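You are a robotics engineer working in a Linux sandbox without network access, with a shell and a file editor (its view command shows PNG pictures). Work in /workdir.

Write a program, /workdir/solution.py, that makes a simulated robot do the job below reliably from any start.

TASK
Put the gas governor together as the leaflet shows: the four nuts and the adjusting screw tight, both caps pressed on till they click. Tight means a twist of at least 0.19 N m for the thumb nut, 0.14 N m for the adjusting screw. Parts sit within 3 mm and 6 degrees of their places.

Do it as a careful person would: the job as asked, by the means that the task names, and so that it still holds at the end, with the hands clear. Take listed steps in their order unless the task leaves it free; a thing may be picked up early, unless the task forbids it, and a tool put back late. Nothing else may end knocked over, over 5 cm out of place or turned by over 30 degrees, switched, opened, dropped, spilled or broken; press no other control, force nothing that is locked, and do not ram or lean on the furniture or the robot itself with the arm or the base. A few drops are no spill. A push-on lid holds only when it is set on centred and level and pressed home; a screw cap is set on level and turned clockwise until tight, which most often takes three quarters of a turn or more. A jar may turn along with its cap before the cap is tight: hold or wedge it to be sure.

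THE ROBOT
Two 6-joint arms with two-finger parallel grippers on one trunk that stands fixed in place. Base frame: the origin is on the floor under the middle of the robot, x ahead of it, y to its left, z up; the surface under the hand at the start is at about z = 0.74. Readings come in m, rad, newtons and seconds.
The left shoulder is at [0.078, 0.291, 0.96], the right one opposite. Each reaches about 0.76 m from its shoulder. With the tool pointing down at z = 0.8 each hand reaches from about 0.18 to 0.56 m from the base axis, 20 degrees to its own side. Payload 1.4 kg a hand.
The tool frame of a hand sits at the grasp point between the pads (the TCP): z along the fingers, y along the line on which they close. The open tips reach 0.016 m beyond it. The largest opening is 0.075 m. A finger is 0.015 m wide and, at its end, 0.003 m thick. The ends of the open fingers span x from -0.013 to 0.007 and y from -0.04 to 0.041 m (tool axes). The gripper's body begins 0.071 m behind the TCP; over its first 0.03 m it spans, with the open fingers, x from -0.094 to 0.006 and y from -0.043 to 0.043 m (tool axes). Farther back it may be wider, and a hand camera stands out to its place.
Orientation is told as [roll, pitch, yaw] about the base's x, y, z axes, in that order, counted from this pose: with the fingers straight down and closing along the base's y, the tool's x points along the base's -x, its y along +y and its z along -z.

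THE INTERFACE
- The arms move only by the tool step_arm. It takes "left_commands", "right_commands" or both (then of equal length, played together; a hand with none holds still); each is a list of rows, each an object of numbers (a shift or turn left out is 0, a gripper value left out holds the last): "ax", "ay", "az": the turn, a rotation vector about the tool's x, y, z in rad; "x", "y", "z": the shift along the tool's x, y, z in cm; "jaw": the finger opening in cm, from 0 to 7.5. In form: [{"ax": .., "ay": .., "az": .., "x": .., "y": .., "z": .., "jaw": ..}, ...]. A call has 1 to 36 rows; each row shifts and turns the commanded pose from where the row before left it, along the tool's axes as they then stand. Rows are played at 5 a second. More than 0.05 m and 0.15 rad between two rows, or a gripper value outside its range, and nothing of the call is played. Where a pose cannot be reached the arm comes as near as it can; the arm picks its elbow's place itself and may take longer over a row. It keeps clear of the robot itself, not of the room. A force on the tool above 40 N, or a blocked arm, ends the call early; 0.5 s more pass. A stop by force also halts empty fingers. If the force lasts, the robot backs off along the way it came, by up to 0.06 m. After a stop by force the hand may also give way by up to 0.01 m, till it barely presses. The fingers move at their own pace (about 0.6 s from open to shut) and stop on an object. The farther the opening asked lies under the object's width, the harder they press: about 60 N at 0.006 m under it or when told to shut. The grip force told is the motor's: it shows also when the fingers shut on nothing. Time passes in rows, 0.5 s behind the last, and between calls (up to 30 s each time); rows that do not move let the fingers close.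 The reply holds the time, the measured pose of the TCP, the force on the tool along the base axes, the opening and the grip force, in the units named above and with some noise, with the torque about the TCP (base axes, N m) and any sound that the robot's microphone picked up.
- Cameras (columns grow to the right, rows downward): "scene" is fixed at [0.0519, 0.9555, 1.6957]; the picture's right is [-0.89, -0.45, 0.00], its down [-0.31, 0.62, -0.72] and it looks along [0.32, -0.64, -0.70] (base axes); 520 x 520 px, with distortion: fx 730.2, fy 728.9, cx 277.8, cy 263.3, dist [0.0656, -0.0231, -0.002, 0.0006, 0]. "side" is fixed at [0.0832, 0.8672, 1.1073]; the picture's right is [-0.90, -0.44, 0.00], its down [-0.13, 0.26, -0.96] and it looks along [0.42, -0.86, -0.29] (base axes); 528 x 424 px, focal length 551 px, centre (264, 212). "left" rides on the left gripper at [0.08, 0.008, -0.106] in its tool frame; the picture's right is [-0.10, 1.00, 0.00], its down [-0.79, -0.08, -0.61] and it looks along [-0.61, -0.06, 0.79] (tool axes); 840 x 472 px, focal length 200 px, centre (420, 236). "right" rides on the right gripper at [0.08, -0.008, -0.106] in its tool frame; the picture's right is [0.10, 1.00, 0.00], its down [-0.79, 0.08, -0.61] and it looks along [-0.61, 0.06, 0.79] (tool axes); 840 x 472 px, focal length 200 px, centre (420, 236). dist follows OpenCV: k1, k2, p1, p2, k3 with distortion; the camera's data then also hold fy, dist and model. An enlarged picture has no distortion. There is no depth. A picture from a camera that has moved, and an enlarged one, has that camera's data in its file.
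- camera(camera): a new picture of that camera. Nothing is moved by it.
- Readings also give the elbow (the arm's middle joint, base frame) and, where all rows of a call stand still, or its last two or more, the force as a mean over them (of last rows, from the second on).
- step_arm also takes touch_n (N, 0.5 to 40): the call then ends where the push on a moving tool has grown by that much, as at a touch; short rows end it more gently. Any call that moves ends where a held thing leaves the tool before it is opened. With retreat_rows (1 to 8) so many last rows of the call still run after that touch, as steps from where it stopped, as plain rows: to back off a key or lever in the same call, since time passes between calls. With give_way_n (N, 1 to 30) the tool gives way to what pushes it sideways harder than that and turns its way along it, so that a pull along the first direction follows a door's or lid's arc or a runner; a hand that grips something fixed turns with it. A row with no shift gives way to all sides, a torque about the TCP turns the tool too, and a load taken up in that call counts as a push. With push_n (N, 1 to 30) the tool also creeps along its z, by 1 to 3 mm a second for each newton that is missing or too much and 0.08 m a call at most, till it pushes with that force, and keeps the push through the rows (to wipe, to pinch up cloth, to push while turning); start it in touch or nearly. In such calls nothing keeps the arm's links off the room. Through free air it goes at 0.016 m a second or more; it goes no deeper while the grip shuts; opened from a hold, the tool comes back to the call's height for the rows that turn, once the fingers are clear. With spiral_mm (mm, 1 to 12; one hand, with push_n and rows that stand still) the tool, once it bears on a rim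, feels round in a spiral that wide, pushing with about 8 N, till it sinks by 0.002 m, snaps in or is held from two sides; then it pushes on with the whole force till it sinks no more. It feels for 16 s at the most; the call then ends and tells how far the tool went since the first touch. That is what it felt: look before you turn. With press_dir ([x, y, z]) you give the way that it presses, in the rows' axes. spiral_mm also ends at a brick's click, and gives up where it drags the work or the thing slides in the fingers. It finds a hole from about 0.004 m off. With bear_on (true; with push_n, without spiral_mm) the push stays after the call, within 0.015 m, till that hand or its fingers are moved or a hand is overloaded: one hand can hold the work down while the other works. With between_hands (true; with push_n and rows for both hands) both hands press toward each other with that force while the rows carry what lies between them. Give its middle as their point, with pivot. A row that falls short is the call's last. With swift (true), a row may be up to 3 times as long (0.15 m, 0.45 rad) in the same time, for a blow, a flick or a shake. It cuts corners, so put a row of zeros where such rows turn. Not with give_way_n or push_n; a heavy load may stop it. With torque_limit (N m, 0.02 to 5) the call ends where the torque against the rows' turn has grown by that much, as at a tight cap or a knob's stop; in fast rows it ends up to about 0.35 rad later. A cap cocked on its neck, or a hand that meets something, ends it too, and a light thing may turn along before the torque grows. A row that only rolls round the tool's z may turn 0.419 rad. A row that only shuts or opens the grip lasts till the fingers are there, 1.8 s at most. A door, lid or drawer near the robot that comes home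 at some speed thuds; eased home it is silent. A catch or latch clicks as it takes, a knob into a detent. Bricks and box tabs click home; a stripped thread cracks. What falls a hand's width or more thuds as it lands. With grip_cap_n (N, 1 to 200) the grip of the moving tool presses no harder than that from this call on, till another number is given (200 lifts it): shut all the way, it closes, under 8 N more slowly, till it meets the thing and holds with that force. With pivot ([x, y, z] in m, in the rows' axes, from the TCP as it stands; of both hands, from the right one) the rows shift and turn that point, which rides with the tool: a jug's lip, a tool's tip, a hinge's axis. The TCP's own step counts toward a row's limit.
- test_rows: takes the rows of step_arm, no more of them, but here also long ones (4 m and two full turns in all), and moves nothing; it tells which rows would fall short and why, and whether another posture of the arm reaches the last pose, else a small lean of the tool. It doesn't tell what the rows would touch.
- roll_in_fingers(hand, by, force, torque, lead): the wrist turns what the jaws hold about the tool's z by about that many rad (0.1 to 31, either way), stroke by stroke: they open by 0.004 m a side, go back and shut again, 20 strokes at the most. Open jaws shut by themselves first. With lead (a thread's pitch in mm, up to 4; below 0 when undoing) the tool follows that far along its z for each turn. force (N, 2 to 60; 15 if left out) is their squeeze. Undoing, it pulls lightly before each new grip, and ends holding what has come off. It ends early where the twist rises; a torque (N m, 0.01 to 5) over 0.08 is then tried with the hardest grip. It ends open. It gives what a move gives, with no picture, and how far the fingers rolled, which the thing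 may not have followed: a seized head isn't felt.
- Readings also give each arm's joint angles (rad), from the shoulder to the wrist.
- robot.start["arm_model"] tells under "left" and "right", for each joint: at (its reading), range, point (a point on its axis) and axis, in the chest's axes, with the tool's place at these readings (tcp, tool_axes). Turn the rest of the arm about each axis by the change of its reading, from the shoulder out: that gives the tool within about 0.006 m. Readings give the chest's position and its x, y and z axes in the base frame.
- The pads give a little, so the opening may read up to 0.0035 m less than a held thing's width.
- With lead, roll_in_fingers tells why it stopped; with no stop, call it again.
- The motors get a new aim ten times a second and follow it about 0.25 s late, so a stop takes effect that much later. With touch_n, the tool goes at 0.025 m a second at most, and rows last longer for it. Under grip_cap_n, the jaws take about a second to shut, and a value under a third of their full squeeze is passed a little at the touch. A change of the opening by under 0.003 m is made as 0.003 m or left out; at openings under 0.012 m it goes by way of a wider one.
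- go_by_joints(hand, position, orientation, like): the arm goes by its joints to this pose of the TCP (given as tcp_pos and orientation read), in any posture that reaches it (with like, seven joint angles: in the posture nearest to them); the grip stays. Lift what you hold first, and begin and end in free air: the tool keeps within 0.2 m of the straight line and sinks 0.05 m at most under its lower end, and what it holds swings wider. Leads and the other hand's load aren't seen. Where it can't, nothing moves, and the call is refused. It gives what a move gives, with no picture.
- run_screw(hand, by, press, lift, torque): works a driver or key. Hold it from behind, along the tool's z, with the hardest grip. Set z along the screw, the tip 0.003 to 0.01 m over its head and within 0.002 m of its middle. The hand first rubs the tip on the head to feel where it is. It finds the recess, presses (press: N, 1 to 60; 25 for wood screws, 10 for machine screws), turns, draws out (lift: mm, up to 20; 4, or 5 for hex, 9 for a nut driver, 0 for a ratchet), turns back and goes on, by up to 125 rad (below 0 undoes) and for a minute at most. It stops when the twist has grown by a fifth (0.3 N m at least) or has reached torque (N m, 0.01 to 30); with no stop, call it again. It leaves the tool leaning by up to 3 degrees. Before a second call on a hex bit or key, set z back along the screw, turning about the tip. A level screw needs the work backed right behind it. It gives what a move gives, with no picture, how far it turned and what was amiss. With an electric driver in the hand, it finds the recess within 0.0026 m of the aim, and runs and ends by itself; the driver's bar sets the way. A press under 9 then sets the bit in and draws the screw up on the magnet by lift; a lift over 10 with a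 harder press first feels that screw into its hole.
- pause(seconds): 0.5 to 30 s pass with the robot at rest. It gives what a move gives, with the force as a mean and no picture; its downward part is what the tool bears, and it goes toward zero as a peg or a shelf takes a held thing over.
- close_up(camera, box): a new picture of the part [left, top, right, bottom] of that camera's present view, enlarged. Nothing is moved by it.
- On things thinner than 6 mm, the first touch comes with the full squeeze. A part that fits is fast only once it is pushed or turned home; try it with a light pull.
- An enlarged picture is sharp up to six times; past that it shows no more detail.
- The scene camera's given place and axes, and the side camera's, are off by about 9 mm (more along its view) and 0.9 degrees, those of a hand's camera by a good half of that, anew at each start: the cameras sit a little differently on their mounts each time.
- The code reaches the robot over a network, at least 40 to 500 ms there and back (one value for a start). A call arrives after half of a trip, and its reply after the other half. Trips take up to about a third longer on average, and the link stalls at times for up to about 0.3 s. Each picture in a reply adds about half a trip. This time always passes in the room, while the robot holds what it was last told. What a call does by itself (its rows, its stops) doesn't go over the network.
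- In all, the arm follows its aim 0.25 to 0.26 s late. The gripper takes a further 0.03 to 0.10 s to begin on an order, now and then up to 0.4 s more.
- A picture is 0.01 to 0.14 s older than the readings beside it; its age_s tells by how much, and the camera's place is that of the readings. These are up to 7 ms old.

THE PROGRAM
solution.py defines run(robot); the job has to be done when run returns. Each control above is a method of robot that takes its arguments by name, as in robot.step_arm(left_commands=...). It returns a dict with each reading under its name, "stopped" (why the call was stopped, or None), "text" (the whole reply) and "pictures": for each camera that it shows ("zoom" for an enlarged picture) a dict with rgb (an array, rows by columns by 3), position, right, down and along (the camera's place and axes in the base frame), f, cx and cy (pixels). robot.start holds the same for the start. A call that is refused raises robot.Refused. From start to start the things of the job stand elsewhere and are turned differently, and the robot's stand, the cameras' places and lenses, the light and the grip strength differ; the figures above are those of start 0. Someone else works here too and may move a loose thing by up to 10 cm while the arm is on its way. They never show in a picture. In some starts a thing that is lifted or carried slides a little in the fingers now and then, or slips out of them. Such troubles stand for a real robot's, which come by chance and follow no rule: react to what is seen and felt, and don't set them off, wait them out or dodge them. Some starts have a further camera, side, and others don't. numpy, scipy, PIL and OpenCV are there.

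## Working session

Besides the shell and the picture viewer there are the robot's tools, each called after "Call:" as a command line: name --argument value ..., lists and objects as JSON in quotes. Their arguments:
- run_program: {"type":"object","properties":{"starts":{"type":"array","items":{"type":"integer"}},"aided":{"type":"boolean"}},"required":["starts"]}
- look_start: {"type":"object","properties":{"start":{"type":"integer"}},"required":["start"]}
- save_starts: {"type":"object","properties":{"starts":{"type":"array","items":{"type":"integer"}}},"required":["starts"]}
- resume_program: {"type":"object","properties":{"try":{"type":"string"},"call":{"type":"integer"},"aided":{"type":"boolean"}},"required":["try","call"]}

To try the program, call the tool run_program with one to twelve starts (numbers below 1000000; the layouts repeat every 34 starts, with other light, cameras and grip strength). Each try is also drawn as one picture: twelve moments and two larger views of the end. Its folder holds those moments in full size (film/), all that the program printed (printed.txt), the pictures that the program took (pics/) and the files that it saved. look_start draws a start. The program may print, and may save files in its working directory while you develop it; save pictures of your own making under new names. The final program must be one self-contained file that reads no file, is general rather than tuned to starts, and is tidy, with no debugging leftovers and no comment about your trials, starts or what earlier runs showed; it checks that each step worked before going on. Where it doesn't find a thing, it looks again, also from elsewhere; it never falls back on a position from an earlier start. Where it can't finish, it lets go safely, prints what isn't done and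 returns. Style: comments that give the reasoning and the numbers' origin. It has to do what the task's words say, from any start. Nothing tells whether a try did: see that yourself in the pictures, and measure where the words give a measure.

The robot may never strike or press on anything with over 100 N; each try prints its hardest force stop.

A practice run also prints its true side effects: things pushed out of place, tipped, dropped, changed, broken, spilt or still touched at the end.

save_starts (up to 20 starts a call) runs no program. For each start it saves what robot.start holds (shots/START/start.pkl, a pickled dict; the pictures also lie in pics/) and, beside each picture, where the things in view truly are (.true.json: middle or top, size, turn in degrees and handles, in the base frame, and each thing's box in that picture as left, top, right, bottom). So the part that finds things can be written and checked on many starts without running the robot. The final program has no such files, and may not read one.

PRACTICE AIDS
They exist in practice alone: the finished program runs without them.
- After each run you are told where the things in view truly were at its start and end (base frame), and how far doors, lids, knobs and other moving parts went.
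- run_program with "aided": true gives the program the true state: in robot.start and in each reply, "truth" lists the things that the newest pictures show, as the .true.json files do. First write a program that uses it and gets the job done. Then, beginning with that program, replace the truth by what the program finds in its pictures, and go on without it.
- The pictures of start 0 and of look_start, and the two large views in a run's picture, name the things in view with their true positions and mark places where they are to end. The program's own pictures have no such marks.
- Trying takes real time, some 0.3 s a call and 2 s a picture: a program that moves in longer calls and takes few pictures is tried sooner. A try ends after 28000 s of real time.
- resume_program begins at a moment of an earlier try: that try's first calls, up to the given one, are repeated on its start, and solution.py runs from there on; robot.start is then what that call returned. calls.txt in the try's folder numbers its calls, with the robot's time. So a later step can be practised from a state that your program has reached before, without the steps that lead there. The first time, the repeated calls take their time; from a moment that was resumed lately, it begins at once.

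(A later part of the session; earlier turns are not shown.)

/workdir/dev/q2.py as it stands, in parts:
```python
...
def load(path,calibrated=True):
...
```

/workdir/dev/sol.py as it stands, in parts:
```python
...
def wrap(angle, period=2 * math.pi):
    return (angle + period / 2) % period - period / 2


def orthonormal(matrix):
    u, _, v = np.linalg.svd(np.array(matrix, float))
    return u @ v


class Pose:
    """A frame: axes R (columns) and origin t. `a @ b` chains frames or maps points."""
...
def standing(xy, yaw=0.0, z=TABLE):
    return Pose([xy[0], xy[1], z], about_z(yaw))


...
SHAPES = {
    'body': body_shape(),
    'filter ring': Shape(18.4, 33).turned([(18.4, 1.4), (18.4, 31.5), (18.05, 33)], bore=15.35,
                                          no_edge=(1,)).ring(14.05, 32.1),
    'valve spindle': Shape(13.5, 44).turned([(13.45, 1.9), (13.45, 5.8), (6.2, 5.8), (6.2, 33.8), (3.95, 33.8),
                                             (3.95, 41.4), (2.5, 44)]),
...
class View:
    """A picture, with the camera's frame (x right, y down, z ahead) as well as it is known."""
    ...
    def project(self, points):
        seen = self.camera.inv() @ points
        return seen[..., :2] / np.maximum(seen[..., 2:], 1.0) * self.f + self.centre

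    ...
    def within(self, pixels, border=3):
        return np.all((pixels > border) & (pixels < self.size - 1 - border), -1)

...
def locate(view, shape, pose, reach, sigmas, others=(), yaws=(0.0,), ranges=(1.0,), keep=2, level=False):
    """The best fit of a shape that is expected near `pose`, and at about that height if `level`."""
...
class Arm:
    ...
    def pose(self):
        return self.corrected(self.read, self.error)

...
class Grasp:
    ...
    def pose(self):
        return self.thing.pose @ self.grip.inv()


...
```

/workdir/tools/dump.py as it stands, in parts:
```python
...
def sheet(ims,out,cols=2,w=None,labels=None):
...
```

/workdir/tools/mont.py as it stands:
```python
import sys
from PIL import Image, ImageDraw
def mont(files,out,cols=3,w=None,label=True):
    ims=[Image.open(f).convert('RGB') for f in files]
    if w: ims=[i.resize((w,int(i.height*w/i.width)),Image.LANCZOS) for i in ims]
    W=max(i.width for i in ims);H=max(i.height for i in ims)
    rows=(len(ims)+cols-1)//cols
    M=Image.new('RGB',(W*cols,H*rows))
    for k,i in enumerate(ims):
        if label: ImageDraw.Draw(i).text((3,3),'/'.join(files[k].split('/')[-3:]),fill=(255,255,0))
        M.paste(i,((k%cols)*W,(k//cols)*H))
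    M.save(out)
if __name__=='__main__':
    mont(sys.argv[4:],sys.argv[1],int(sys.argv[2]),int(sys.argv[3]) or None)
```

```bash
cd /workdir; for s in 12 3 15; do echo == $s; grep -v '>>' runs/026_start$s/log.txt | cut -c1-130 | head -70; done; ls shots | head -40; ls shots/0
```

```text
== 12
#1 spot body 0.11/285 [ 65.93 573.21 740.00]
#2 spot body 0.35/539 [349.33 354.07 740.00]
#3 spot body 0.37/532 [350.65 335.69 740.00]
#4 spot body 0.12/141 [514.71  70.74 740.00]
#5 spot body 0.27/103 [523.45 337.80 740.00]
#6 spot body 0.18/281 [351.93 308.41 740.00]
#7 spot body 0.18/387 [443.04 -68.94 740.00]
#8 spot body 0.12/71 [500.73  38.77 740.00]
#9 spot body 0.17/525 [428.90 -75.13 740.00]
#10 spot body 0.14/538 [448.21 -72.17 740.00]
#11 spot body 0.14/189 [482.73 -53.34 740.00]
#12 spot body 0.15/33 [286.77 180.73 740.00]
#13 spot body 0.21/391 [481.39 -29.91 740.00]
#14 spot body 0.23/453 [410.45 -34.94 740.00]
#15 spot body 0.15/415 [427.44 -30.15 740.00]
#16 spot body 0.10/529 [422.94 -40.23 740.00]
#17 spot body 0.15/35 [ 581.16 -184.14  740.00]
#18 spot body 0.33/74 [402.72 108.51 740.00]
#19 spot body 0.23/547 [419.40 -40.27 740.00]
#20 spot body 0.17/28 [ 572.71 -138.98  740.00]
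#21 spot body 0.29/480 [412.56 -37.54 740.00]
#22 spot body 0.32/537 [344.22 362.60 740.00]
#23 spot body 0.40/533 [351.38 341.65 740.00]
#24 spot body 0.08/32 [560.98 185.32 740.00]
#25 spot body 0.33/537 [344.79 327.43 740.00]
#26 spot body 0.17/382 [416.03 -40.45 740.00]
#27 spot body 0.18/37 [546.82 155.09 740.00]
#28 spot body 0.13/535 [437.53 -75.27 740.00]
#29 spot body 0.35/530 [351.83 349.25 740.00]
#30 spot body 0.26/119 [538.34 291.20 740.00]
#31 spot body 0.34/540 [347.90 330.80 740.00]
#32 spot body 0.16/312 [453.08 -30.71 740.00]
#33 spot body 0.15/105 [549.98 253.41 740.00]
#34 spot body 0.16/45 [427.61 -43.83 740.00]
#35 spot body 0.21/530 [420.75 -72.32 740.00]
#36 spot body 0.13/534 [441.63 -75.76 740.00]
#37 spot body 0.10/240 [455.05   4.03 740.00]
#38 spot body 0.23/31 [ 581.74 -245.77  740.00]
#39 spot body 0.12/265 [438.72  18.04 740.00]
#40 spot body 0.18/366 [416.30 -22.70 740.00]
#41 spot body 0.15/351 [ 627.90 -158.23  740.00]
#42 spot body 0.31/546 [414.07 -35.61 740.00]
== 3
#1 spot body 0.19/467 [511.12 427.01 740.00]
#2 spot body 0.70/536 [261.65 166.72 740.00]
#3 calibrate left 0.67/543 [-0.30 -3.48  0.02]
warmth [ 0.01 -0.01]
#4 calibrate left 0.68/537 [-2.71 -0.71  0.47]
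warmth [0.02 0.01]
#5 calibrate left 0.68/499 [ 0.95 -0.89  0.12]
warmth [0.01 0.01]
#6 calibrate left 0.64/516 [-2.21  0.14 -0.78]
warmth [ 0.01 -0.00]
#7 calibrate left 0.69/509 [ 0.62 -1.62  0.35]
warmth [0.01 0.03]
#8 calibrate left 0.73/473 [ 0.13 -2.19  0.61]
warmth [0.01 0.01]
#9 calibrate right 0.67/518 [-18.97   9.38  16.22]
warmth [-0.01  0.04]
#10 calibrate right 0.67/493 [-5.18 -6.06 -6.09]
warmth [-0.00  0.03]
#11 calibrate right 0.70/509 [0.95 1.28 0.72]
warmth [-0.01  0.06]
#12 calibrate right 0.69/527 [ 3.17 -0.91  1.17]
warmth [-0.00  0.05]
#13 calibrate right 0.69/523 [0.60 0.78 1.81]
warmth [0.00 0.09]
#14 calibrate right 0.70/514 [-0.35 -0.06  0.40]
warmth [-0.01  0.04]
votes -0.31804866
calibrated 89.0
#15 examine diaphragm 0.67/353 [562.56 478.19 742.90   0.38   0.67]
#16 examine cover 0.85/404 [503.25   9.28 743.08   0.85]
#17 examine valve spindle 0.74/177 [417.92 477.68 741.32   0.41   0.74]
#18 examine spring button 0.81/131 [265.11 423.90 739.35   0.41   0.81]
#19 examine spring 0.69/135 [435.38 368.20 740.77   0.39   0.69]
#20 examine test point cap 0.78/85 [493.70 347.40 741.87   0.13   0.78]
#21 examine filter ring 0.66/222 [293.34 288.00 738.97   0.22   0.66]
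#22 examine thumb nut 0.74/156 [545.93 187.71 741.17   0.26   0.74]
#23 examine thumb nut 0.68/156 [278.36  25.50 740.92   0.24   0.68]
#24 examine thumb nut 0.67/155 [412.90  14.84 741.76   0.21   0.67]
#25 examine thumb nut 0.78/156 [371.78 -48.12 740.07   0.25   0.78]
#26 examine dust cap 0.86/162 [ 486.52 -100.35  740.57    0.13    0.86]
#27 examine adjusting screw 0.81/174 [ 309.81 -164.61  739.28    0.81]
surveyed 204.1
RESULT 25/-90 24 27 28/-0 26 24 27/-0 24 28 26 30 22 26 29 t 204.1 real 78
== 15
#1 spot body 0.17/42 [439.32 674.97 740.00]
#2 spot body 0.27/542 [512.42 210.86 740.00]
#3 spot body 0.26/32 [565.11 401.42 740.00]
#4 spot body 0.19/534 [487.19 204.10 740.00]
#5 spot body 0.13/404 [505.23  43.23 740.00]
#6 spot body 0.11/75 [562.61 355.59 740.00]
#7 spot body 0.45/90 [ 291.09 -157.35  740.00]
#8 spot body 0.11/27 [492.39  21.36 740.00]
#9 spot body 0.22/542 [459.70 208.44 740.00]
#10 spot body 0.12/543 [477.17 -28.93 740.00]
#11 spot body 0.35/526 [484.55 176.29 740.00]
#12 spot body 0.11/529 [512.77 -56.99 740.00]
#13 spot body 0.15/541 [446.76 688.16 740.00]
#14 spot body 0.14/409 [530.81 181.80 740.00]
#15 spot body 0.26/483 [ 554.64 -246.27  740.00]
#16 spot body 0.23/368 [497.22 -41.79 740.00]
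#17 spot body 0.16/244 [277.70 160.77 740.00]
#18 spot body 0.19/256 [490.91 -23.42 740.00]
#19 spot body 0.14/539 [501.37 224.91 740.00]
#20 spot body 0.20/517 [513.28   2.36 740.00]
#21 spot body 0.13/511 [495.20 -18.43 740.00]
#22 spot body 0.86/538 [ 584.86 -303.40  740.00]
#23 calibrate right 0.83/520 [-1.08 -1.43  0.37]
warmth [ 0.61 -0.02]
#24 calibrate right 0.82/536 [-0.93  1.24 -0.75]
warmth [ 0.70 -0.02]
#25 calibrate right 0.83/540 [-0.63 -2.09 -0.47]
warmth [ 0.59 -0.02]
#26 calibrate right 0.80/529 [-1.49 -0.03 -0.80]
warmth [ 0.53 -0.01]
#27 calibrate right 0.83/528 [-0.82 -1.16 -0.26]
warmth [ 0.57 -0.02]
#28 calibrate right 0.82/527 [-0.64 -0.75 -0.15]
warmth [ 0.56 -0.02]
#29 calibrate left 0.72/501 [17.31 -7.16 13.36]
warmth [0.51 0.14]
#30 calibrate left 0.64/487 [-1.85  2.41 -5.78]
warmth [0.47 0.01]
#31 calibrate left 0.71/494 [4.19 0.14 3.44]
warmth [ 0.49 -0.05]
#32 calibrate left 0.72/507 [1.78 0.51 1.37]
warmth [0.54 0.35]
#33 calibrate left 0.71/524 [ 1.97 -0.46  5.85]
warmth [0.53 0.06]
#34 calibrate left 0.68/496 [-0.76 -1.59  1.10]
warmth [ 0.48 -0.02]
votes 6.203761
calibrated 128.7
#35 examine diaphragm 0.13/351 [ 669.93 -333.19  731.36    0.08    0.13]
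#36 examine cover 0.87/407 [469.86 -11.01 741.83   0.41   0.87]
#37 examine diaphragm 0.70/351 [470.40 202.61 742.66   0.70]
#38 examine test point cap 0.70/85 [556.03 364.52 741.48   0.14   0.70]
#39 examine spring 0.68/136 [394.63 313.05 744.13   0.35   0.68]
#40 examine spring button 0.81/133 [602.48 283.10 741.38   0.33   0.81]
#41 examine valve spindle 0.64/188 [252.05 237.46 742.52   0.23   0.64]
#42 examine filter ring 0.47/222 [239.77  98.23 741.76   0.19   0.47]
#43 examine thumb nut 0.66/156 [342.17  43.93 741.84   0.22   0.66]
#44 examine dust cap 0.79/164 [580.90 -64.88 740.09   0.14   0.79]
#45 examine thumb nut 0.75/155 [258.49 -65.79 741.06   0.25   0.75]
#46 examine adjusting screw 0.78/176 [ 418.92 -113.99  739.07    0.36    0.78]
#47 examine thumb nut 0.76/157 [ 404.51 -167.56  739.61    0.10    0.76]
#48 examine filter ring 0.10/225 [ 720.58 -206.57  740.78    0.07    0.10]
#49 examine thumb nut 0.78/156 [ 373.25 -287.91  738.96    0.07    0.78]
surveyed 232.9
RESULT 11/1 MISSING filter ring 15 14/0 17 12 14/1 12 14 14 12 13 15 15 t 232.9 real 113
0
1
10
11
12
13
14
15
16
17
18
19
2
3
4
5
6
7
8
9
pics
start.pkl
```

View /workdir/start0/pics/000_scene.png

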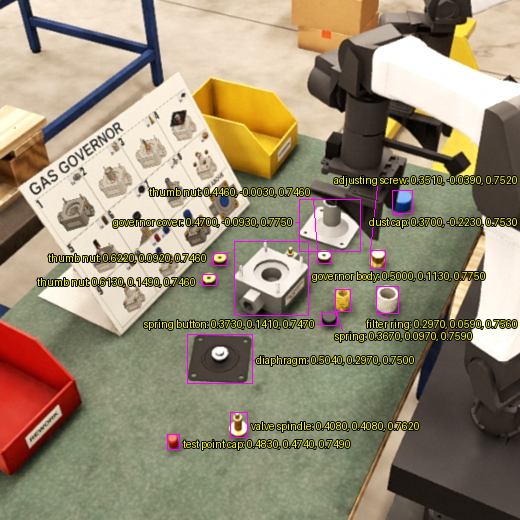

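```bash
cd /workdir; ls shots/3/pics; python3 - <<'E'
import pickle,json,sys,numpy as np,cv2
sys.path.insert(0,'tools');from dump import sheet
ims=[]
for s in range(20):
    st=pickle.load(open(f'shots/{s}/start.pkl','rb'));p=st['pictures']['scene'];im=p['rgb'].copy()
    import glob
    T=json.load(open(glob.glob(f'shots/{s}/pics/*scene*.true.json')[0]))
    T=T if isinstance(T,list) else T.get('things',T)
    b=[t for t in T if t['name']=='governor body']
    if b:
        l,t,r,bo=b[0]['box'];cv2.rectangle(im,(int(l),int(t)),(int(r),int(bo)),(255,0,255),2)
    print(s,im.shape,np.round(p['position'],2),round(p['f']),len(T),bool(b),[k for k in p if k not in('rgb','position','right','down','along','f','cx','cy')])
    ims.append(cv2.resize(im,(380,int(380*im.shape[0]/im.shape[1])),interpolation=cv2.INTER_AREA))
sheet(ims,'view/a.png',5)
E
```

```text
000_left.json
000_left.png
000_left.true.json
000_right.json
000_right.png
000_right.true.json
000_scene.json
000_scene.png
000_scene.true.json
000_side.json
000_side.png
000_side.true.json
0 (520, 520, 3) [0.05 0.96 1.7 ] 730 14 True ['fy', 'dist', 'model', 'age_s']
1 (520, 520, 3) [0.07 1.14 1.56] 730 14 True ['fy', 'dist', 'model', 'age_s']
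2 (520, 520, 3) [1.03 0.   1.44] 514 14 True ['fy', 'dist', 'model', 'age_s']
3 (520, 520, 3) [-0.2   1.09  1.63] 730 15 True ['fy', 'dist', 'model', 'age_s']
4 (520, 520, 3) [0.31 0.9  1.41] 555 14 True ['fy', 'dist', 'model', 'age_s']
5 (520, 520, 3) [1.19 0.59 1.78] 730 14 True ['fy', 'dist', 'model', 'age_s']
6 (520, 520, 3) [0.9  0.43 1.53] 574 14 True ['fy', 'dist', 'model', 'age_s']
7 (520, 520, 3) [0.7  0.62 1.47] 526 14 True ['fy', 'dist', 'model', 'age_s']
8 (520, 520, 3) [0.09 0.91 1.35] 594 14 True ['fy', 'dist', 'model', 'age_s']
9 (520, 520, 3) [0.11 0.8  1.89] 730 16 True ['fy', 'dist', 'model', 'age_s']
10 (520, 520, 3) [0.87 0.49 1.57] 518 16 True ['fy', 'dist', 'model', 'age_s']
11 (520, 520, 3) [ 1.08 -0.34  1.49] 495 16 True ['fy', 'dist', 'model', 'age_s']
12 (520, 520, 3) [ 0.63 -0.61  1.48] 572 14 True ['fy', 'dist', 'model', 'age_s']
13 (520, 520, 3) [0.93 0.06 1.62] 551 14 True ['fy', 'dist', 'model', 'age_s']
14 (520, 520, 3) [0.7  0.55 1.63] 608 16 True ['fy', 'dist', 'model', 'age_s']
15 (520, 520, 3) [0.6  0.71 1.4 ] 507 16 True ['fy', 'dist', 'model', 'age_s']
16 (520, 520, 3) [0.51 0.59 1.58] 609 16 True ['fy', 'dist', 'model', 'age_s']
17 (520, 520, 3) [ 0.24 -0.72  1.42] 590 14 True ['fy', 'dist', 'model', 'age_s']
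18 (520, 520, 3) [0.67 0.66 1.6 ] 534 14 True ['fy', 'dist', 'model', 'age_s']
19 (520, 520, 3) [ 0.87 -0.62  1.38] 529 16 True ['fy', 'dist', 'model', 'age_s']
```

View /workdir/view/a.png

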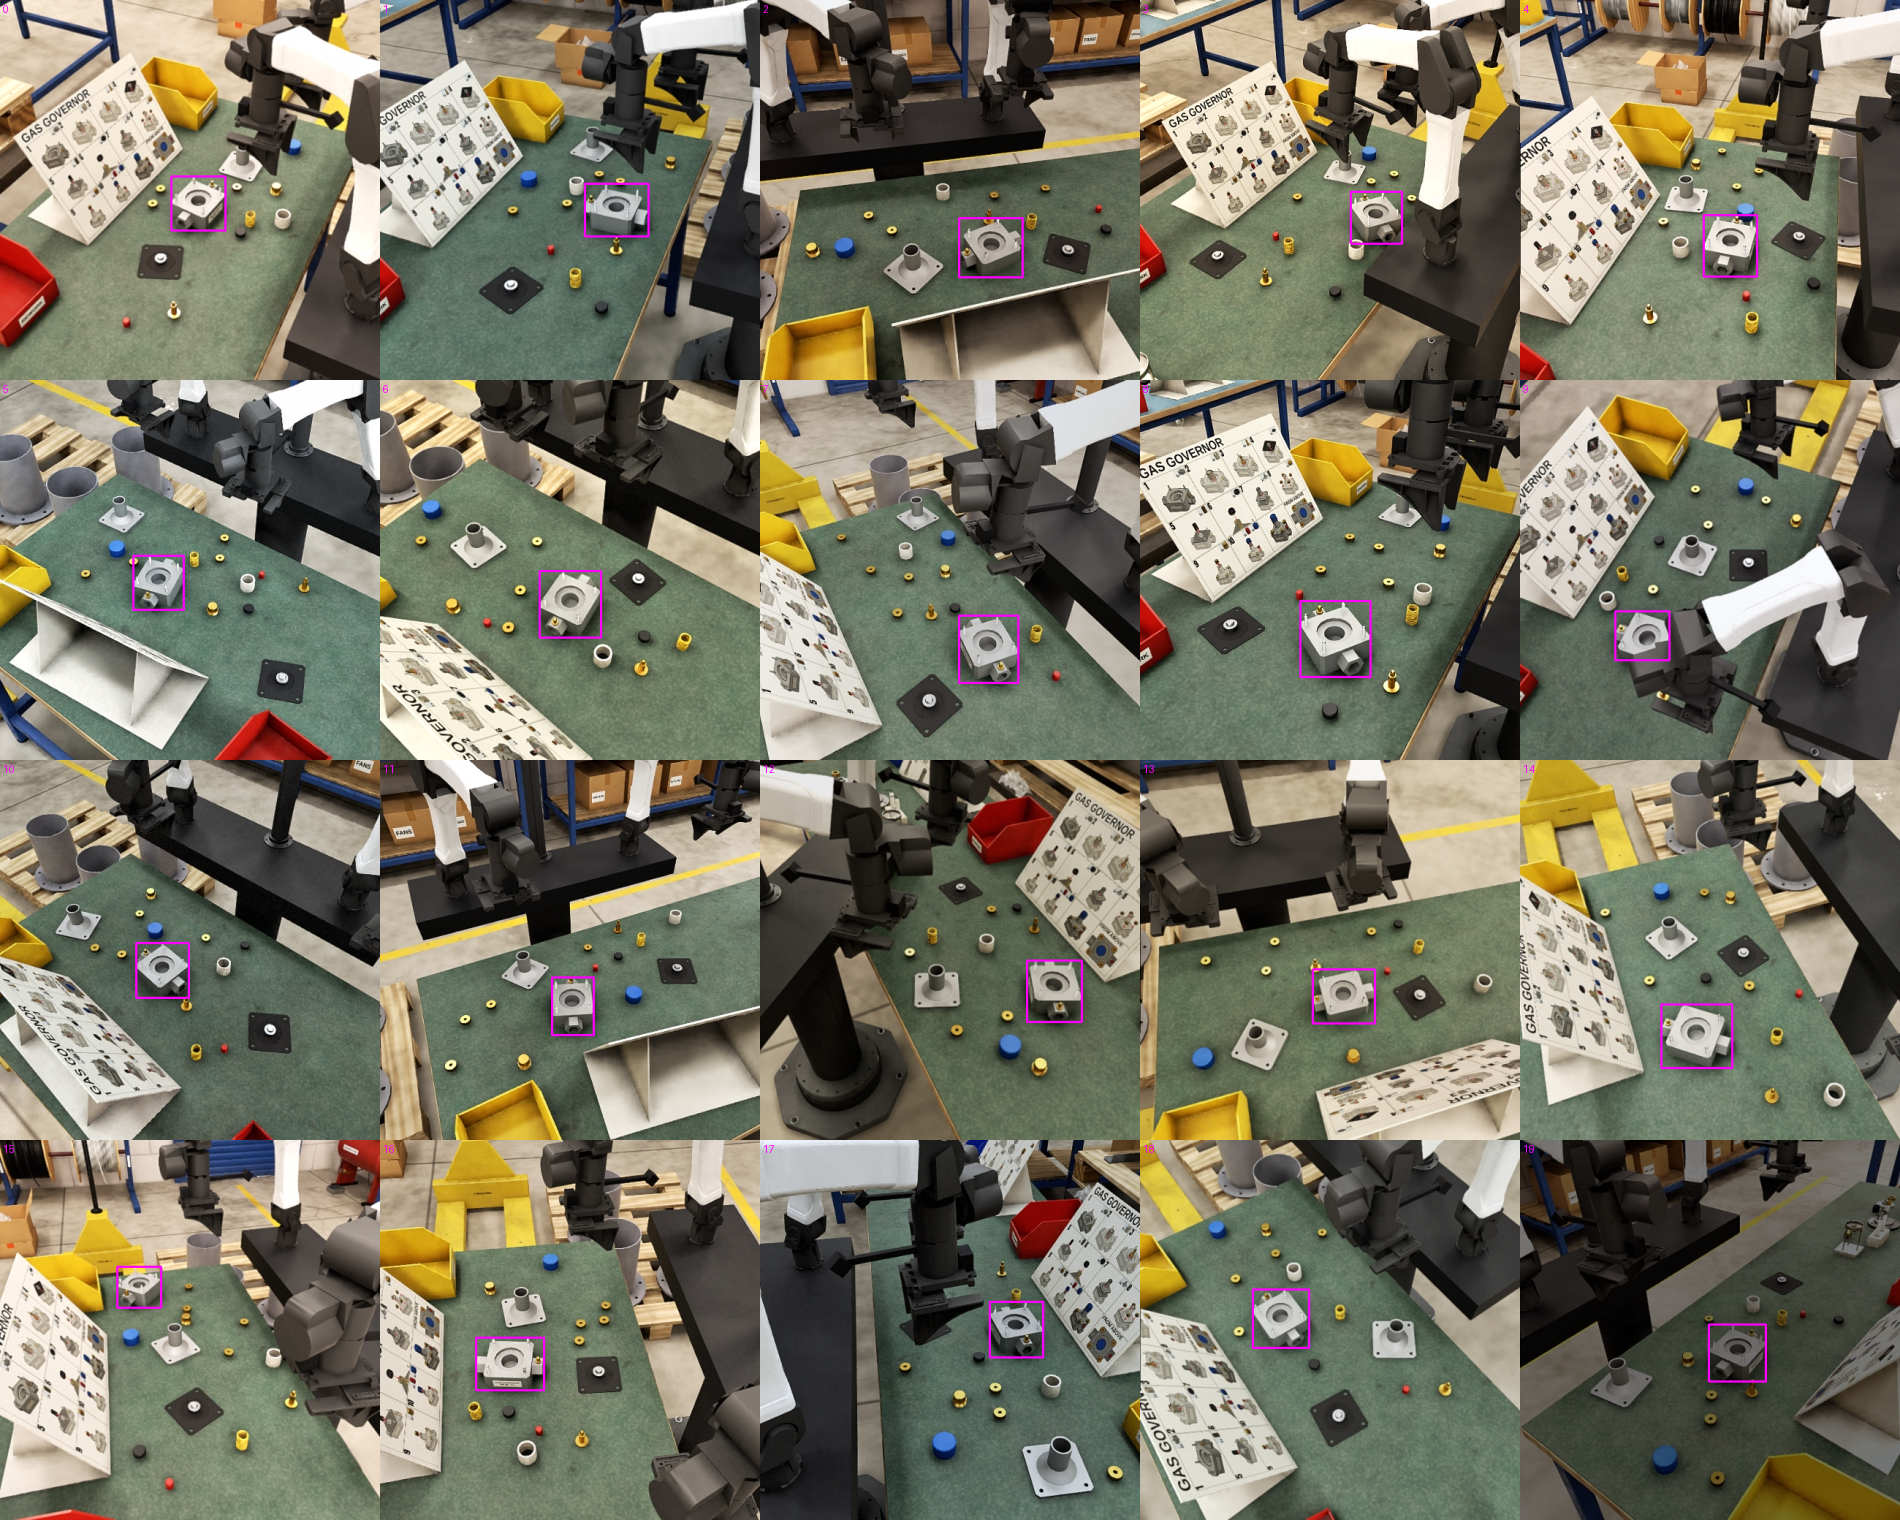

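```bash
cd /workdir/dev; cat > q5.py <<'E'
from sol import *
import pickle,glob,sys,json,time
np.set_printoptions(precision=2,suppress=True,linewidth=170)
for s in (0,3,15,17):
    D=pickle.load(open(f'/workdir/runs/026_start{s}/data.pkl','rb'))
    A=[];B=[]
    for n,p in D['things']:
        if p:
            c=[q for m,q,y in D['truth'] if m==n];q=min(c,key=lambda q:np.linalg.norm(q-p[0][:2]));A.append(p[0][:2]);B.append(q)
    A=np.array(A);B=np.array(B)
    M,_=cv2.estimateAffinePartial2D(B,A,method=cv2.LMEDS)
    print(s,'rot',math.degrees(math.atan2(M[1,0],M[0,0])),'scale',math.hypot(M[0,0],M[1,0]),'at left base',M@[60,300,1]-[60,300],'right',M@[60,-300,1]-[60,-300],'res',np.abs(A-B@M[:,:2].T-M[:,2]).max())
    for n,(t,R,e,l) in D['arms'].items(): print('   ',n,np.degrees(e[:6]),e[6:12]*100,e[12:15],np.degrees(e[15:]))
E
python3 q5.py; cd ..; python3 tools/mont.py view/a.png 2 600 runs/026_start15/dbg/042.jpg runs/026_start3/dbg/002.jpg
```

```text
0 rot 0.4298843897365354 scale 1.0029676949312456 at left base [ 2.51 -1.27] right [ 7.03 -3.04] res 3.9871027162454933
    left [ 0.    0.06  0.3  -1.12  0.84  2.52] [ 0.11  0.36 -0.17 -0.83  0.95 -0.08] [-0.    0.    2.08] [0.03 0.29 0.05]
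    right [-0.68 -0.01  0.2  -1.91  1.57 -0.64] [-0.17  0.43  0.82 -0.79 -0.36 -0.02] [-3.65  0.21  2.83] [0.01 0.43 0.09]
3 rot -0.24925483872303303 scale 1.0064222712251976 at left base [24.5   1.12] right [21.88 -2.73] res 2.983466120011684
    left [ 0.   -0.33 -0.13 -5.72 -0.25  1.1 ] [-0.48 -0.12 -0.03 -0.93  0.23 -0.01] [ 0.   -0.    0.83] [0.08 0.42 0.08]
    right [-0.48 -0.08  0.16  2.07 -1.07  3.09] [-0.16  0.02  0.52 -0.92  0.04  0.11] [30.48  6.29 -1.05] [0.23 0.11 0.02]
15 rot 0.25576801900278406 scale 1.003864736811423 at left base [-14.31   6.23] right [-11.62   3.92] res 2.9460591259880458
    left [ 0.03 -0.4   0.47  0.61  1.6  -5.49] [ 0.37  0.36  0.76 -0.29  0.41 -0.11] [-9.1  -2.13  1.04] [-0.05  0.08  0.23]
    right [ 0.   -0.1   0.16  2.42  1.55 -2.44] [ 0.01  0.11 -0.2  -0.15  0.35 -0.1 ] [-0.    0.   -1.71] [-0.02  0.47  0.02]
17 rot 0.6845068843692874 scale 1.0040103991729523 at left base [11.29  4.74] right [18.49  2.37] res 2.9850434793728655
    left [ 0.   -0.05  0.67 -3.81  2.45 -1.67] [ 0.19  0.91  0.46  0.19 -0.   -0.15] [-0.    0.    4.26] [-0.01  0.28  0.12]
    right [ 0.31  0.01  0.01 -2.24  0.8   3.99] [-0.    0.43  0.57 -0.68 -0.65  0.1 ] [9.22 5.56 3.72] [-0.06  0.16  0.04]
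```

View /workdir/view/a.png

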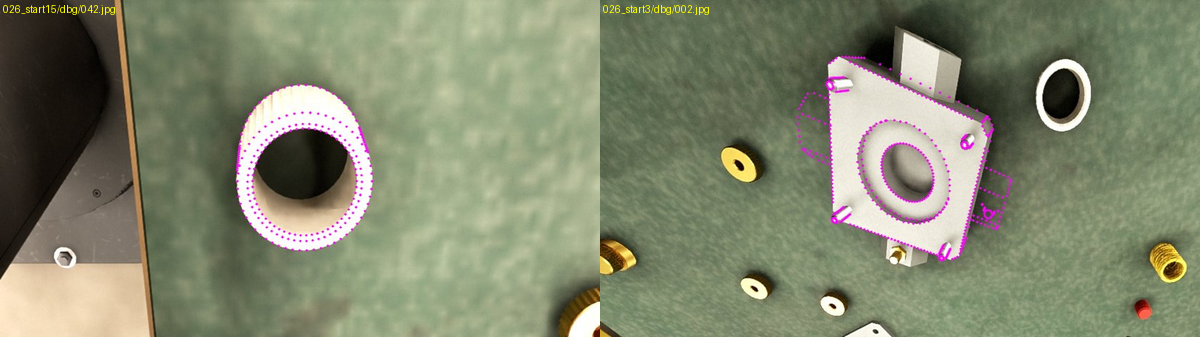

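```bash
cd /workdir/dev; cat > q6.py <<'E'
from sol import *
import pickle,glob,sys,json,time
np.set_printoptions(precision=2,suppress=True,linewidth=170)
body=SHAPES['body']
for s in range(int(sys.argv[1]),20,2):
    st=pickle.load(open(f'/workdir/shots/{s}/start.pkl','rb'));p=st['pictures']['scene']
    T=json.load(open(glob.glob(f'/workdir/shots/{s}/pics/*scene*.true.json')[0]));T=T if isinstance(T,list) else T.get('things',T)
    b=[t for t in T if t['name']=='governor body'][0];tp=np.array(b['centre'][:2])*1000
    v=View(p,Pose(1000*np.array(p['position']),orthonormal([p['right'],p['down'],p['along']]).T))
    t0=time.time();F=[]
    for x in (280,450,620):
        for y in range(-510,511,170):
            spot=standing([x,y])
            if v.within(v.project(spot.t),-30):
                f=locate(v,body,spot,90,[30,30,5,.01,.01,.1],yaws=np.radians(np.arange(0,180,7.5)),keep=1,level=True)
                F.append(f)
    F.sort(key=lambda f:-f.support)
    print(s,np.round(p['dist'],2)[:2],'%.1fs'%(time.time()-t0),[('%.2f'%f.support,round(np.linalg.norm(f.pose.t[:2]-tp)),round(math.degrees(wrap(f.pose.yaw-math.radians(b['yaw']),math.pi)))) for f in F[:5]])
E
python3 q6.py 0 > /tmp/a & python3 q6.py 1 > /tmp/b; wait; cat /tmp/a /tmp/b
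```

```text
0 [ 0.07 -0.02] 5.7s [('0.63', 29, 1), ('0.63', 29, 1), ('0.26', 169, 6), ('0.26', 196, -36), ('0.24', 307, 88)]
2 [ 0.07 -0.02] 4.8s [('0.72', 11, 0), ('0.32', 395, -20), ('0.31', 520, 62), ('0.28', 517, 51), ('0.26', 541, 61)]
4 [ 0.07 -0.02] 6.2s [('0.68', 12, 0), ('0.43', 4, 0), ('0.32', 585, 1), ('0.27', 154, 67), ('0.27', 274, 8)]
6 [ 0.07 -0.02] 5.5s [('0.71', 25, 0), ('0.27', 283, -16), ('0.27', 285, 74), ('0.25', 657, -7), ('0.22', 656, -10)]
8 [ 0.07 -0.02] 5.6s [('0.47', 13, 2), ('0.35', 9, -89), ('0.30', 198, 18), ('0.29', 682, 32), ('0.28', 483, -64)]
10 [ 0.07 -0.02] 5.6s [('0.66', 5, 0), ('0.34', 316, -50), ('0.27', 536, 88), ('0.27', 574, -11), ('0.27', 544, 89)]
12 [ 0.07 -0.02] 4.9s [('0.61', 22, 0), ('0.30', 281, 2), ('0.28', 425, -57), ('0.28', 412, -59), ('0.25', 338, -57)]
14 [ 0.07 -0.02] 4.8s [('0.67', 5, 0), ('0.31', 280, -28), ('0.28', 602, -51), ('0.26', 718, -59), ('0.25', 15, 7)]
16 [ 0.07 -0.02] 5.0s [('0.71', 22, 1), ('0.30', 136, -73), ('0.29', 521, -80), ('0.28', 385, 16), ('0.23', 150, -88)]
18 [ 0.07 -0.02] 6.1s [('0.62', 8, 1), ('0.62', 8, 1), ('0.36', 286, 55), ('0.31', 775, 84), ('0.26', 451, -89)]
1 [ 0.07 -0.02] 6.0s [('0.70', 32, 1), ('0.57', 31, 3), ('0.30', 199, -16), ('0.28', 682, -88), ('0.26', 447, -68)]
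3 [ 0.07 -0.02] 5.6s [('0.74', 14, 0), ('0.36', 223, -41), ('0.34', 408, -59), ('0.31', 638, -5), ('0.31', 200, -36)]
5 [ 0.07 -0.02] 5.8s [('0.76', 6, 1), ('0.31', 575, 70), ('0.29', 251, -16), ('0.27', 245, -24), ('0.27', 21, -3)]
7 [ 0.07 -0.02] 5.5s [('0.74', 23, 0), ('0.31', 616, 8), ('0.30', 449, -68), ('0.28', 608, 86), ('0.27', 465, -75)]
9 [ 0.07 -0.02] 5.3s [('0.45', 24, -1), ('0.30', 260, 86), ('0.27', 781, -71), ('0.26', 219, 80), ('0.25', 399, 63)]
11 [ 0.07 -0.02] 5.2s [('0.76', 12, 0), ('0.44', 15, 5), ('0.26', 23, -2), ('0.24', 315, 89), ('0.23', 318, 88)]
13 [ 0.07 -0.02] 4.6s [('0.67', 3, 0), ('0.26', 508, 16), ('0.26', 184, -76), ('0.25', 226, -33), ('0.24', 441, -11)]
15 [ 0.07 -0.02] 4.8s [('0.70', 17, 1), ('0.67', 17, 1), ('0.62', 16, -89), ('0.33', 166, 46), ('0.31', 20, -8)]
17 [ 0.07 -0.02] 4.9s [('0.68', 20, 0), ('0.51', 15, 89), ('0.33', 184, -5), ('0.28', 20, 86), ('0.25', 249, 1)]
19 [ 0.07 -0.02] 5.9s [('0.68', 22, -1), ('0.29', 350, 76), ('0.23', 749, -78), ('0.18', 328, -16), ('0.18', 468, -24)]
```

```bash
cd /workdir; cat dev/e8.py; for r in 020 021 022 023; do echo == $r; grep -v '^#' runs/${r}_start1/log.txt | grep -v '>>' | cut -c1-170 | tail -32; done
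```

```text
def run(robot):
    t0=_time.time();H=Handler(robot);T=truths(robot.start);body=T['body'][0];out=dict(shots=[],truth={})
    for a in H.arms: H.park(a)
    for a in H.arms:
        a.calibrate_mount()
        for b,(r,z,tilt) in [(b,q) for q,bs in (((280,965,0),(.5,-.15,-.8)),((480,1005,.42),(-.75,-.2,.35))) for b in bs]:
            b*=a.side
            a.line(Pose([*(a.base+r*np.array([math.cos(b),math.sin(b)])),z],pointing_down(b,tilt)),opening=75,stride=45)
            H.link.rest();rep=robot.camera(camera=a.name)
            for t in rep['truth']: out['truth'][(t['name'],tuple(t['centre']))]=t
            out['shots'].append((a.name,a.read.t,a.read.R,a.opening,rep['pictures'][a.name]))
        calib(a,body,True,False);H.park(a)
    out['arms']={a.name:(a.mount.t,a.mount.R,a.error,a.lens) for a in H.arms};out['start']=robot.start['truth']
    _pk.dump(out,open('data.pkl','wb'));print('real',round(_time.time()-t0),_time.strftime('%X'))
== 020
nut 794 -102 cover [393.00 178.00] 91
12 0 2.4 F [-1.70 -0.50  0.80] M [ 0.01  0.05 -0.01] g11 nut 794 -102 cover [393.00 178.00] 91 
12 1 4.9 F [-1.10  0.40  0.10] M [-0.02  0.02  0.06] g11  
12 2 7.5 F [-3.00  0.00 -0.40] M [-0.02 -0.03  0.07] g11 nut 794 -102 cover [393.00 178.00] 91 
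12 3 10.5 F [-0.40  0.70  0.40] M [-0.04  0.04  0.12] g12  
12 4 13.0 F [-1.50 -0.40 -0.20] M [ 0.01 -0.02  0.09] g12 nut 794 -102 cover [393.00 178.00] 91 
12 5 16.3 F [ 0.60 -0.80  0.10] M [-0.01  0.01  0.12] g14  
12 6 18.9 F [ 0.60 -0.40 -1.10] M [0.03 0.03 0.04] g13 nut 794 -103 cover [393.00 178.00] 91 
25 0 2.1 F [-0.90  0.50 -0.10] M [-0.03  0.06  0.02] g26 nut 794 -103 cover [393.00 178.00] 91 
25 1 4.3 F [-1.50  0.20 -0.50] M [-0.01  0.00  0.09] g26  
25 2 7.2 F [ 0.80 -0.20  0.50] M [-0.02  0.14  0.16] g26 nut 794 -103 cover [393.00 178.00] 91 
25 3 9.6 F [-2.20 -0.20 -0.10] M [0.02 0.05 0.18] g26  
25 4 12.2 F [-0.40 -0.30 -0.10] M [-0.04  0.00  0.22] g27 nut 794 -105 cover [393.00 178.00] 91 
25 5 15.5 F [-1.20 -0.10  0.30] M [0.03 0.01 0.20] g27  
25 6 18.3 F [-0.80 -0.60  0.00] M [0.02 0.00 0.20] g28 nut 794 -107 cover [393.00 178.00] 91 
200 0 1.1 F [-1.10  0.20  0.60] M [-0.07  0.22  0.16] g54 nut 794 -107 cover [393.00 178.00] 91 
200 1 4.3 F [ 0.20  0.50 -0.20] M [0.02 0.16 0.13] g54  
200 2 7.3 F [ 1.00 -0.30  0.60] M [-0.05  0.17  0.12] g54 nut 794 -108 cover [393.00 178.00] 91 
200 3 9.8 F [-1.30  0.30 -0.10] M [-0.02  0.14  0.18] g54  
200 4 12.4 F [ 2.10 -0.20  1.00] M [-0.01  0.07  0.18] g54 nut 794 -109 cover [394.00 178.00] 90 
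200 5 14.8 F [-0.10 -0.50  0.10] M [0.02 0.10 0.29] g54  
200 6 17.6 F [ 2.10 -0.60 -0.40] M [0.03 0.38 0.24] g54 nut 794 -113 cover [394.00 178.00] 88 
200 7 19.9 F [ 0.30 -1.80  0.00] M [0.07 0.27 0.29] g54  
200 8 22.6 F [ 1.40 -1.00 -0.40] M [0.09 0.41 0.23] g54 nut 794 -118 cover [393.00 178.00] 86 
real 64.90653419494629
== 021
nut rel 167 cover [393.00 178.00] 91
0.15 1.3 F [2.50 0.70 1.60] M [ 0.04  0.25 -0.06] stopped in row 3 (left hand): the torque grew by the amount asked; the commanded pose is now the measured one 
      nut rel 167 cover [393.00 178.00] 91
0.2 1.4 F [-2.00  0.30  1.20] M [-0.02 -0.25 -0.08] stopped in row 2 (left hand): the torque grew by the amount asked; the commanded pose is now the measured one 
      nut rel 168 cover [393.00 178.00] 91
0.25 11.9 F [2.70 0.70 2.00] M [-0.02  0.07 -0.05] stopped in row 6 (left hand): the torque grew by the amount asked; the commanded pose is now the measured one 
      nut rel 166 cover [393.00 178.00] 91
0.3 16.0 F [ 0.80 -0.10  0.30] M [-0.02  0.06 -0.04] stopped in row 7 (left hand): the torque grew by the amount asked; the commanded pose is now the measured one 
      nut rel 162 cover [393.00 178.00] 91
0.35 20.1 F [1.20 0.10 2.00] M [ 0.04  0.16 -0.06] stopped in row 9 (left hand): the torque grew by the amount asked; the commanded pose is now the measured one 
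      nut rel 159 cover [394.00 178.00] 90
0.4 4.4 F [ 1.10 -0.40  1.70] M [ 0.01 -0.04 -0.01] stopped in row 3 (left hand): the torque grew by the amount asked; the commanded pose is now the measured one 
      nut rel 155 cover [394.00 178.00] 90
0.5 32.1 F [-1.90  0.30  5.60] M [ 0.03 -0.01  0.34] None 
      nut rel 150 cover [393.00 179.00] 87
-0.15 -0.7 F [ 0.80 -2.00  1.00] M [0.17 0.15 0.07] stopped in row 3 (left hand): the torque grew by the amount asked; the commanded pose is now the measured one 
      nut rel 151 cover [393.00 179.00] 87
-0.25 -1.5 F [-2.80 -1.00  0.00] M [0.15 0.04 0.14] stopped in row 3 (left hand): the torque grew by the amount asked; the commanded pose is now the measured one 
      nut rel 152 cover [393.00 179.00] 87
-0.35 -2.7 F [ 2.70 -0.30  0.80] M [0.23 0.09 0.11] stopped in row 3 (left hand): the torque grew by the amount asked; the commanded pose is now the measured one 
      nut rel 153 cover [393.00 179.00] 87
real 70.63170838356018
== 022
swing 81.0
t699 l shut p [430.61  33.57 759.89] F [-1.70  0.20  0.70] M [ 0.02 -0.05 -0.02] w22.8 g26  
margin 0.6418165046955412
t718 l lower p [354.00 139.64 817.46] F [ 1.80 -1.20  3.50] M [0.04 0.07 0.01] w22.8 g26 stopped in row 14 (left hand): the force on the tool changed by as much as was as
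thumb nut ends at [-39.53 -39.30  60.17] thumb nut z60 rel 128 cover [393.00 178.00] 91
0 3 9.7s real 5.5 turned 243 [ 0.17  1.35 -0.49] None thumb nut z59 rel -112 cover [393.00 178.00] 91
1 3 10.3s real 5.5 turned 486 [0.18 0.12 0.58] None thumb nut z59 rel 8 cover [393.00 178.00] 91
2 3 10.1s real 5.7 turned 729 [0.66 0.43 0.44] None thumb nut z58 rel 136 cover [393.00 178.00] 91
3 3 10.2s real 6.1 turned 972 [-1.32  0.41 -0.34] None thumb nut z57 rel -103 cover [393.00 178.00] 91
swing 239.99999999999997
t783 l shut p [ 331.51 -101.51  771.55] F [ 0.90 -2.00 -0.20] M [0.02 0.03 0.03] w23.3 g26  
margin 0.06298830213941509
t813 l lower p [392.46 177.17 880.35] F [-0.20  1.50 -2.60] M [-0.11  0.14 -0.03] w23.3 g26 stopped in row 10 (left hand): the force on the tool changed by as much as was
adjusting screw ends at [  0.56   0.18 111.75] adjusting screw z113 rel 104 cover [393.00 178.00] 91
0 1 7.2s real 4.9 turned 240 [ 0.27 -1.24 -0.42] None adjusting screw z112 rel -134 cover [393.00 178.00] 91
1 1 8.2s real 4.9 turned 480 [ 1.18  0.48 -1.30] None adjusting screw z111 rel -13 cover [393.00 178.00] 91
2 1 7.9s real 4.7 turned 720 [0.48 1.07 0.25] None adjusting screw z110 rel 107 cover [393.00 178.00] 91
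3 1 7.8s real 4.9 turned 960 [-1.82 -1.08 -1.01] None adjusting screw z109 rel -132 cover [393.00 178.00] 91
4 1 7.6s real 4.5 turned 1200 [ 0.78  0.41 -0.60] None adjusting screw z108 rel 104 cover [393.00 178.00] 90
5 1 7.4s real 4.5 turned 1440 [ 1.18 -0.35 -0.86] None adjusting screw z108 rel 104 cover [393.00 178.00] 89
6 1 7.5s real 4.8 turned 1680 [-0.92 -0.86 -1.12] None adjusting screw z108 rel 104 cover [393.00 178.00] 89
dump screw 869.2
== 023
24.5 [ 0.07 -0.13  0.35] adjusting screw z108 rel 104 cover [393.00 179.00] 72
31.6 [-0.15 -0.09  0.41] adjusting screw z108 rel 104 cover [394.00 178.00] 66
t905 l shut p [487.73 343.76 762.09] F [-1.40  0.10  0.20] M [-0.04  0.04  0.03] w14.4 g13  
margin 0.45573886748993564
not seen
t924 l lower p [459.64 174.84 792.67] F [-1.70  0.80  0.90] M [ 0.00  0.00 -0.03] w14.4 g13 stopped in row 21 (left hand): the force on the tool changed by as much as was
test point cap ends at [67.63 -0.59 29.90] test point cap z31 rel -21 cover [394.00 178.00] 66 []
test point cap z-2 rel 114 cover [393.00 178.00] 66
dump test 934.7
4 [66.18  0.76 22.35] [ 2.10 -0.80 -0.20] stopped in row 22 (left hand): the force on the to [] test point cap z-2 rel 114 cover [393.00 178.00] 66
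8 [66.31  0.15 21.59] [-1.40  1.00  0.40] stopped in row 4 (left hand): the force on the too [] test point cap z-2 rel 114 cover [393.00 178.00] 66
12 [66.22 -0.47 20.57] [-0.40  0.40  4.00]  [] test point cap z-2 rel 114 cover [393.00 178.00] 66
16 [66.11  0.03 20.28] [ 4.70 -2.10  8.20]  [] test point cap z-2 rel 114 cover [393.00 178.00] 66
20 [65.62 -0.49 19.18] [ 1.80 -1.30 11.10]  [] test point cap z-2 rel 114 cover [393.00 178.00] 66
25 [67.10 -0.14 13.96] [ 4.30 -1.20  3.10]  [] test point cap z-2 rel 114 cover [393.00 178.00] 66
30 [67.58  1.40 13.92] [ 5.10 -1.40  1.50]  [] test point cap z-2 rel 114 cover [393.00 178.00] 66
t973 l shut p [654.70 119.67 770.36] F [ 1.40 -1.50  1.80] M [0.00 0.05 0.01] w42.2 g13  
t991 l lower p [481.89 281.87 768.60] F [-0.30  0.00  1.20] M [ 0.02 -0.04 -0.02] w42.2 g13 stopped in row 8 (left hand): the force on the tool changed by as much as was 
t1015 l shut p [485.98 280.25 765.98] F [ 1.70 -0.40  1.50] M [0.01 0.03 0.02] w42.2 g11  
margin 0.34417906980482216
not seen
t1035 l lower p [393.01 177.39 877.05] F [-0.10  0.20  1.70] M [ 0.02 -0.03  0.00] w42.2 g11 stopped in row 22 (left hand): the force on the tool changed by as much as wa
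dust cap ends at [  0.56   0.26 110.41] dust cap z111 rel -151 cover [392.00 178.00] 67 []
dust cap z111 rel -151 cover [392.00 178.00] 67
dump dust 1048.2
4 [  0.03   0.27 138.61] [-0.80  0.30  0.50] stopped in row 4 (left hand): the force on the too [] dust cap z111 rel -151 cover [392.00 178.00] 67
8 [  0.43   0.49 138.72] [ 1.70 -0.60  0.30] stopped in row 4 (left hand): the force on the too [] dust cap z111 rel -151 cover [392.00 178.00] 67
12 [  0.23   0.58 138.42] [ 1.80 -1.80  1.30] stopped in row 5 (left hand): the force on the too [] dust cap z111 rel -151 cover [392.00 178.00] 67
16 [ -0.27   1.09 138.23] [-1.80 -0.70 -1.00] stopped in row 8 (left hand): the force on the too [] dust cap z111 rel -151 cover [392.00 178.00] 67
20 [ -1.06   0.65 138.02] [-2.10  0.10  0.00] stopped in row 8 (left hand): the force on the too [] dust cap z111 rel -151 cover [392.00 178.00] 67
25 [ -1.36   0.43 137.71] [0.70 0.50 5.50] stopped in row 11 (left hand): the force on the to [] dust cap z111 rel -151 cover [392.00 178.00] 67
30 [ -1.94   0.30 136.77] [ 4.00 -0.40 16.40] stopped in row 17 (left hand): the force on the to [] dust cap z111 rel -151 cover [392.00 178.00] 67
```

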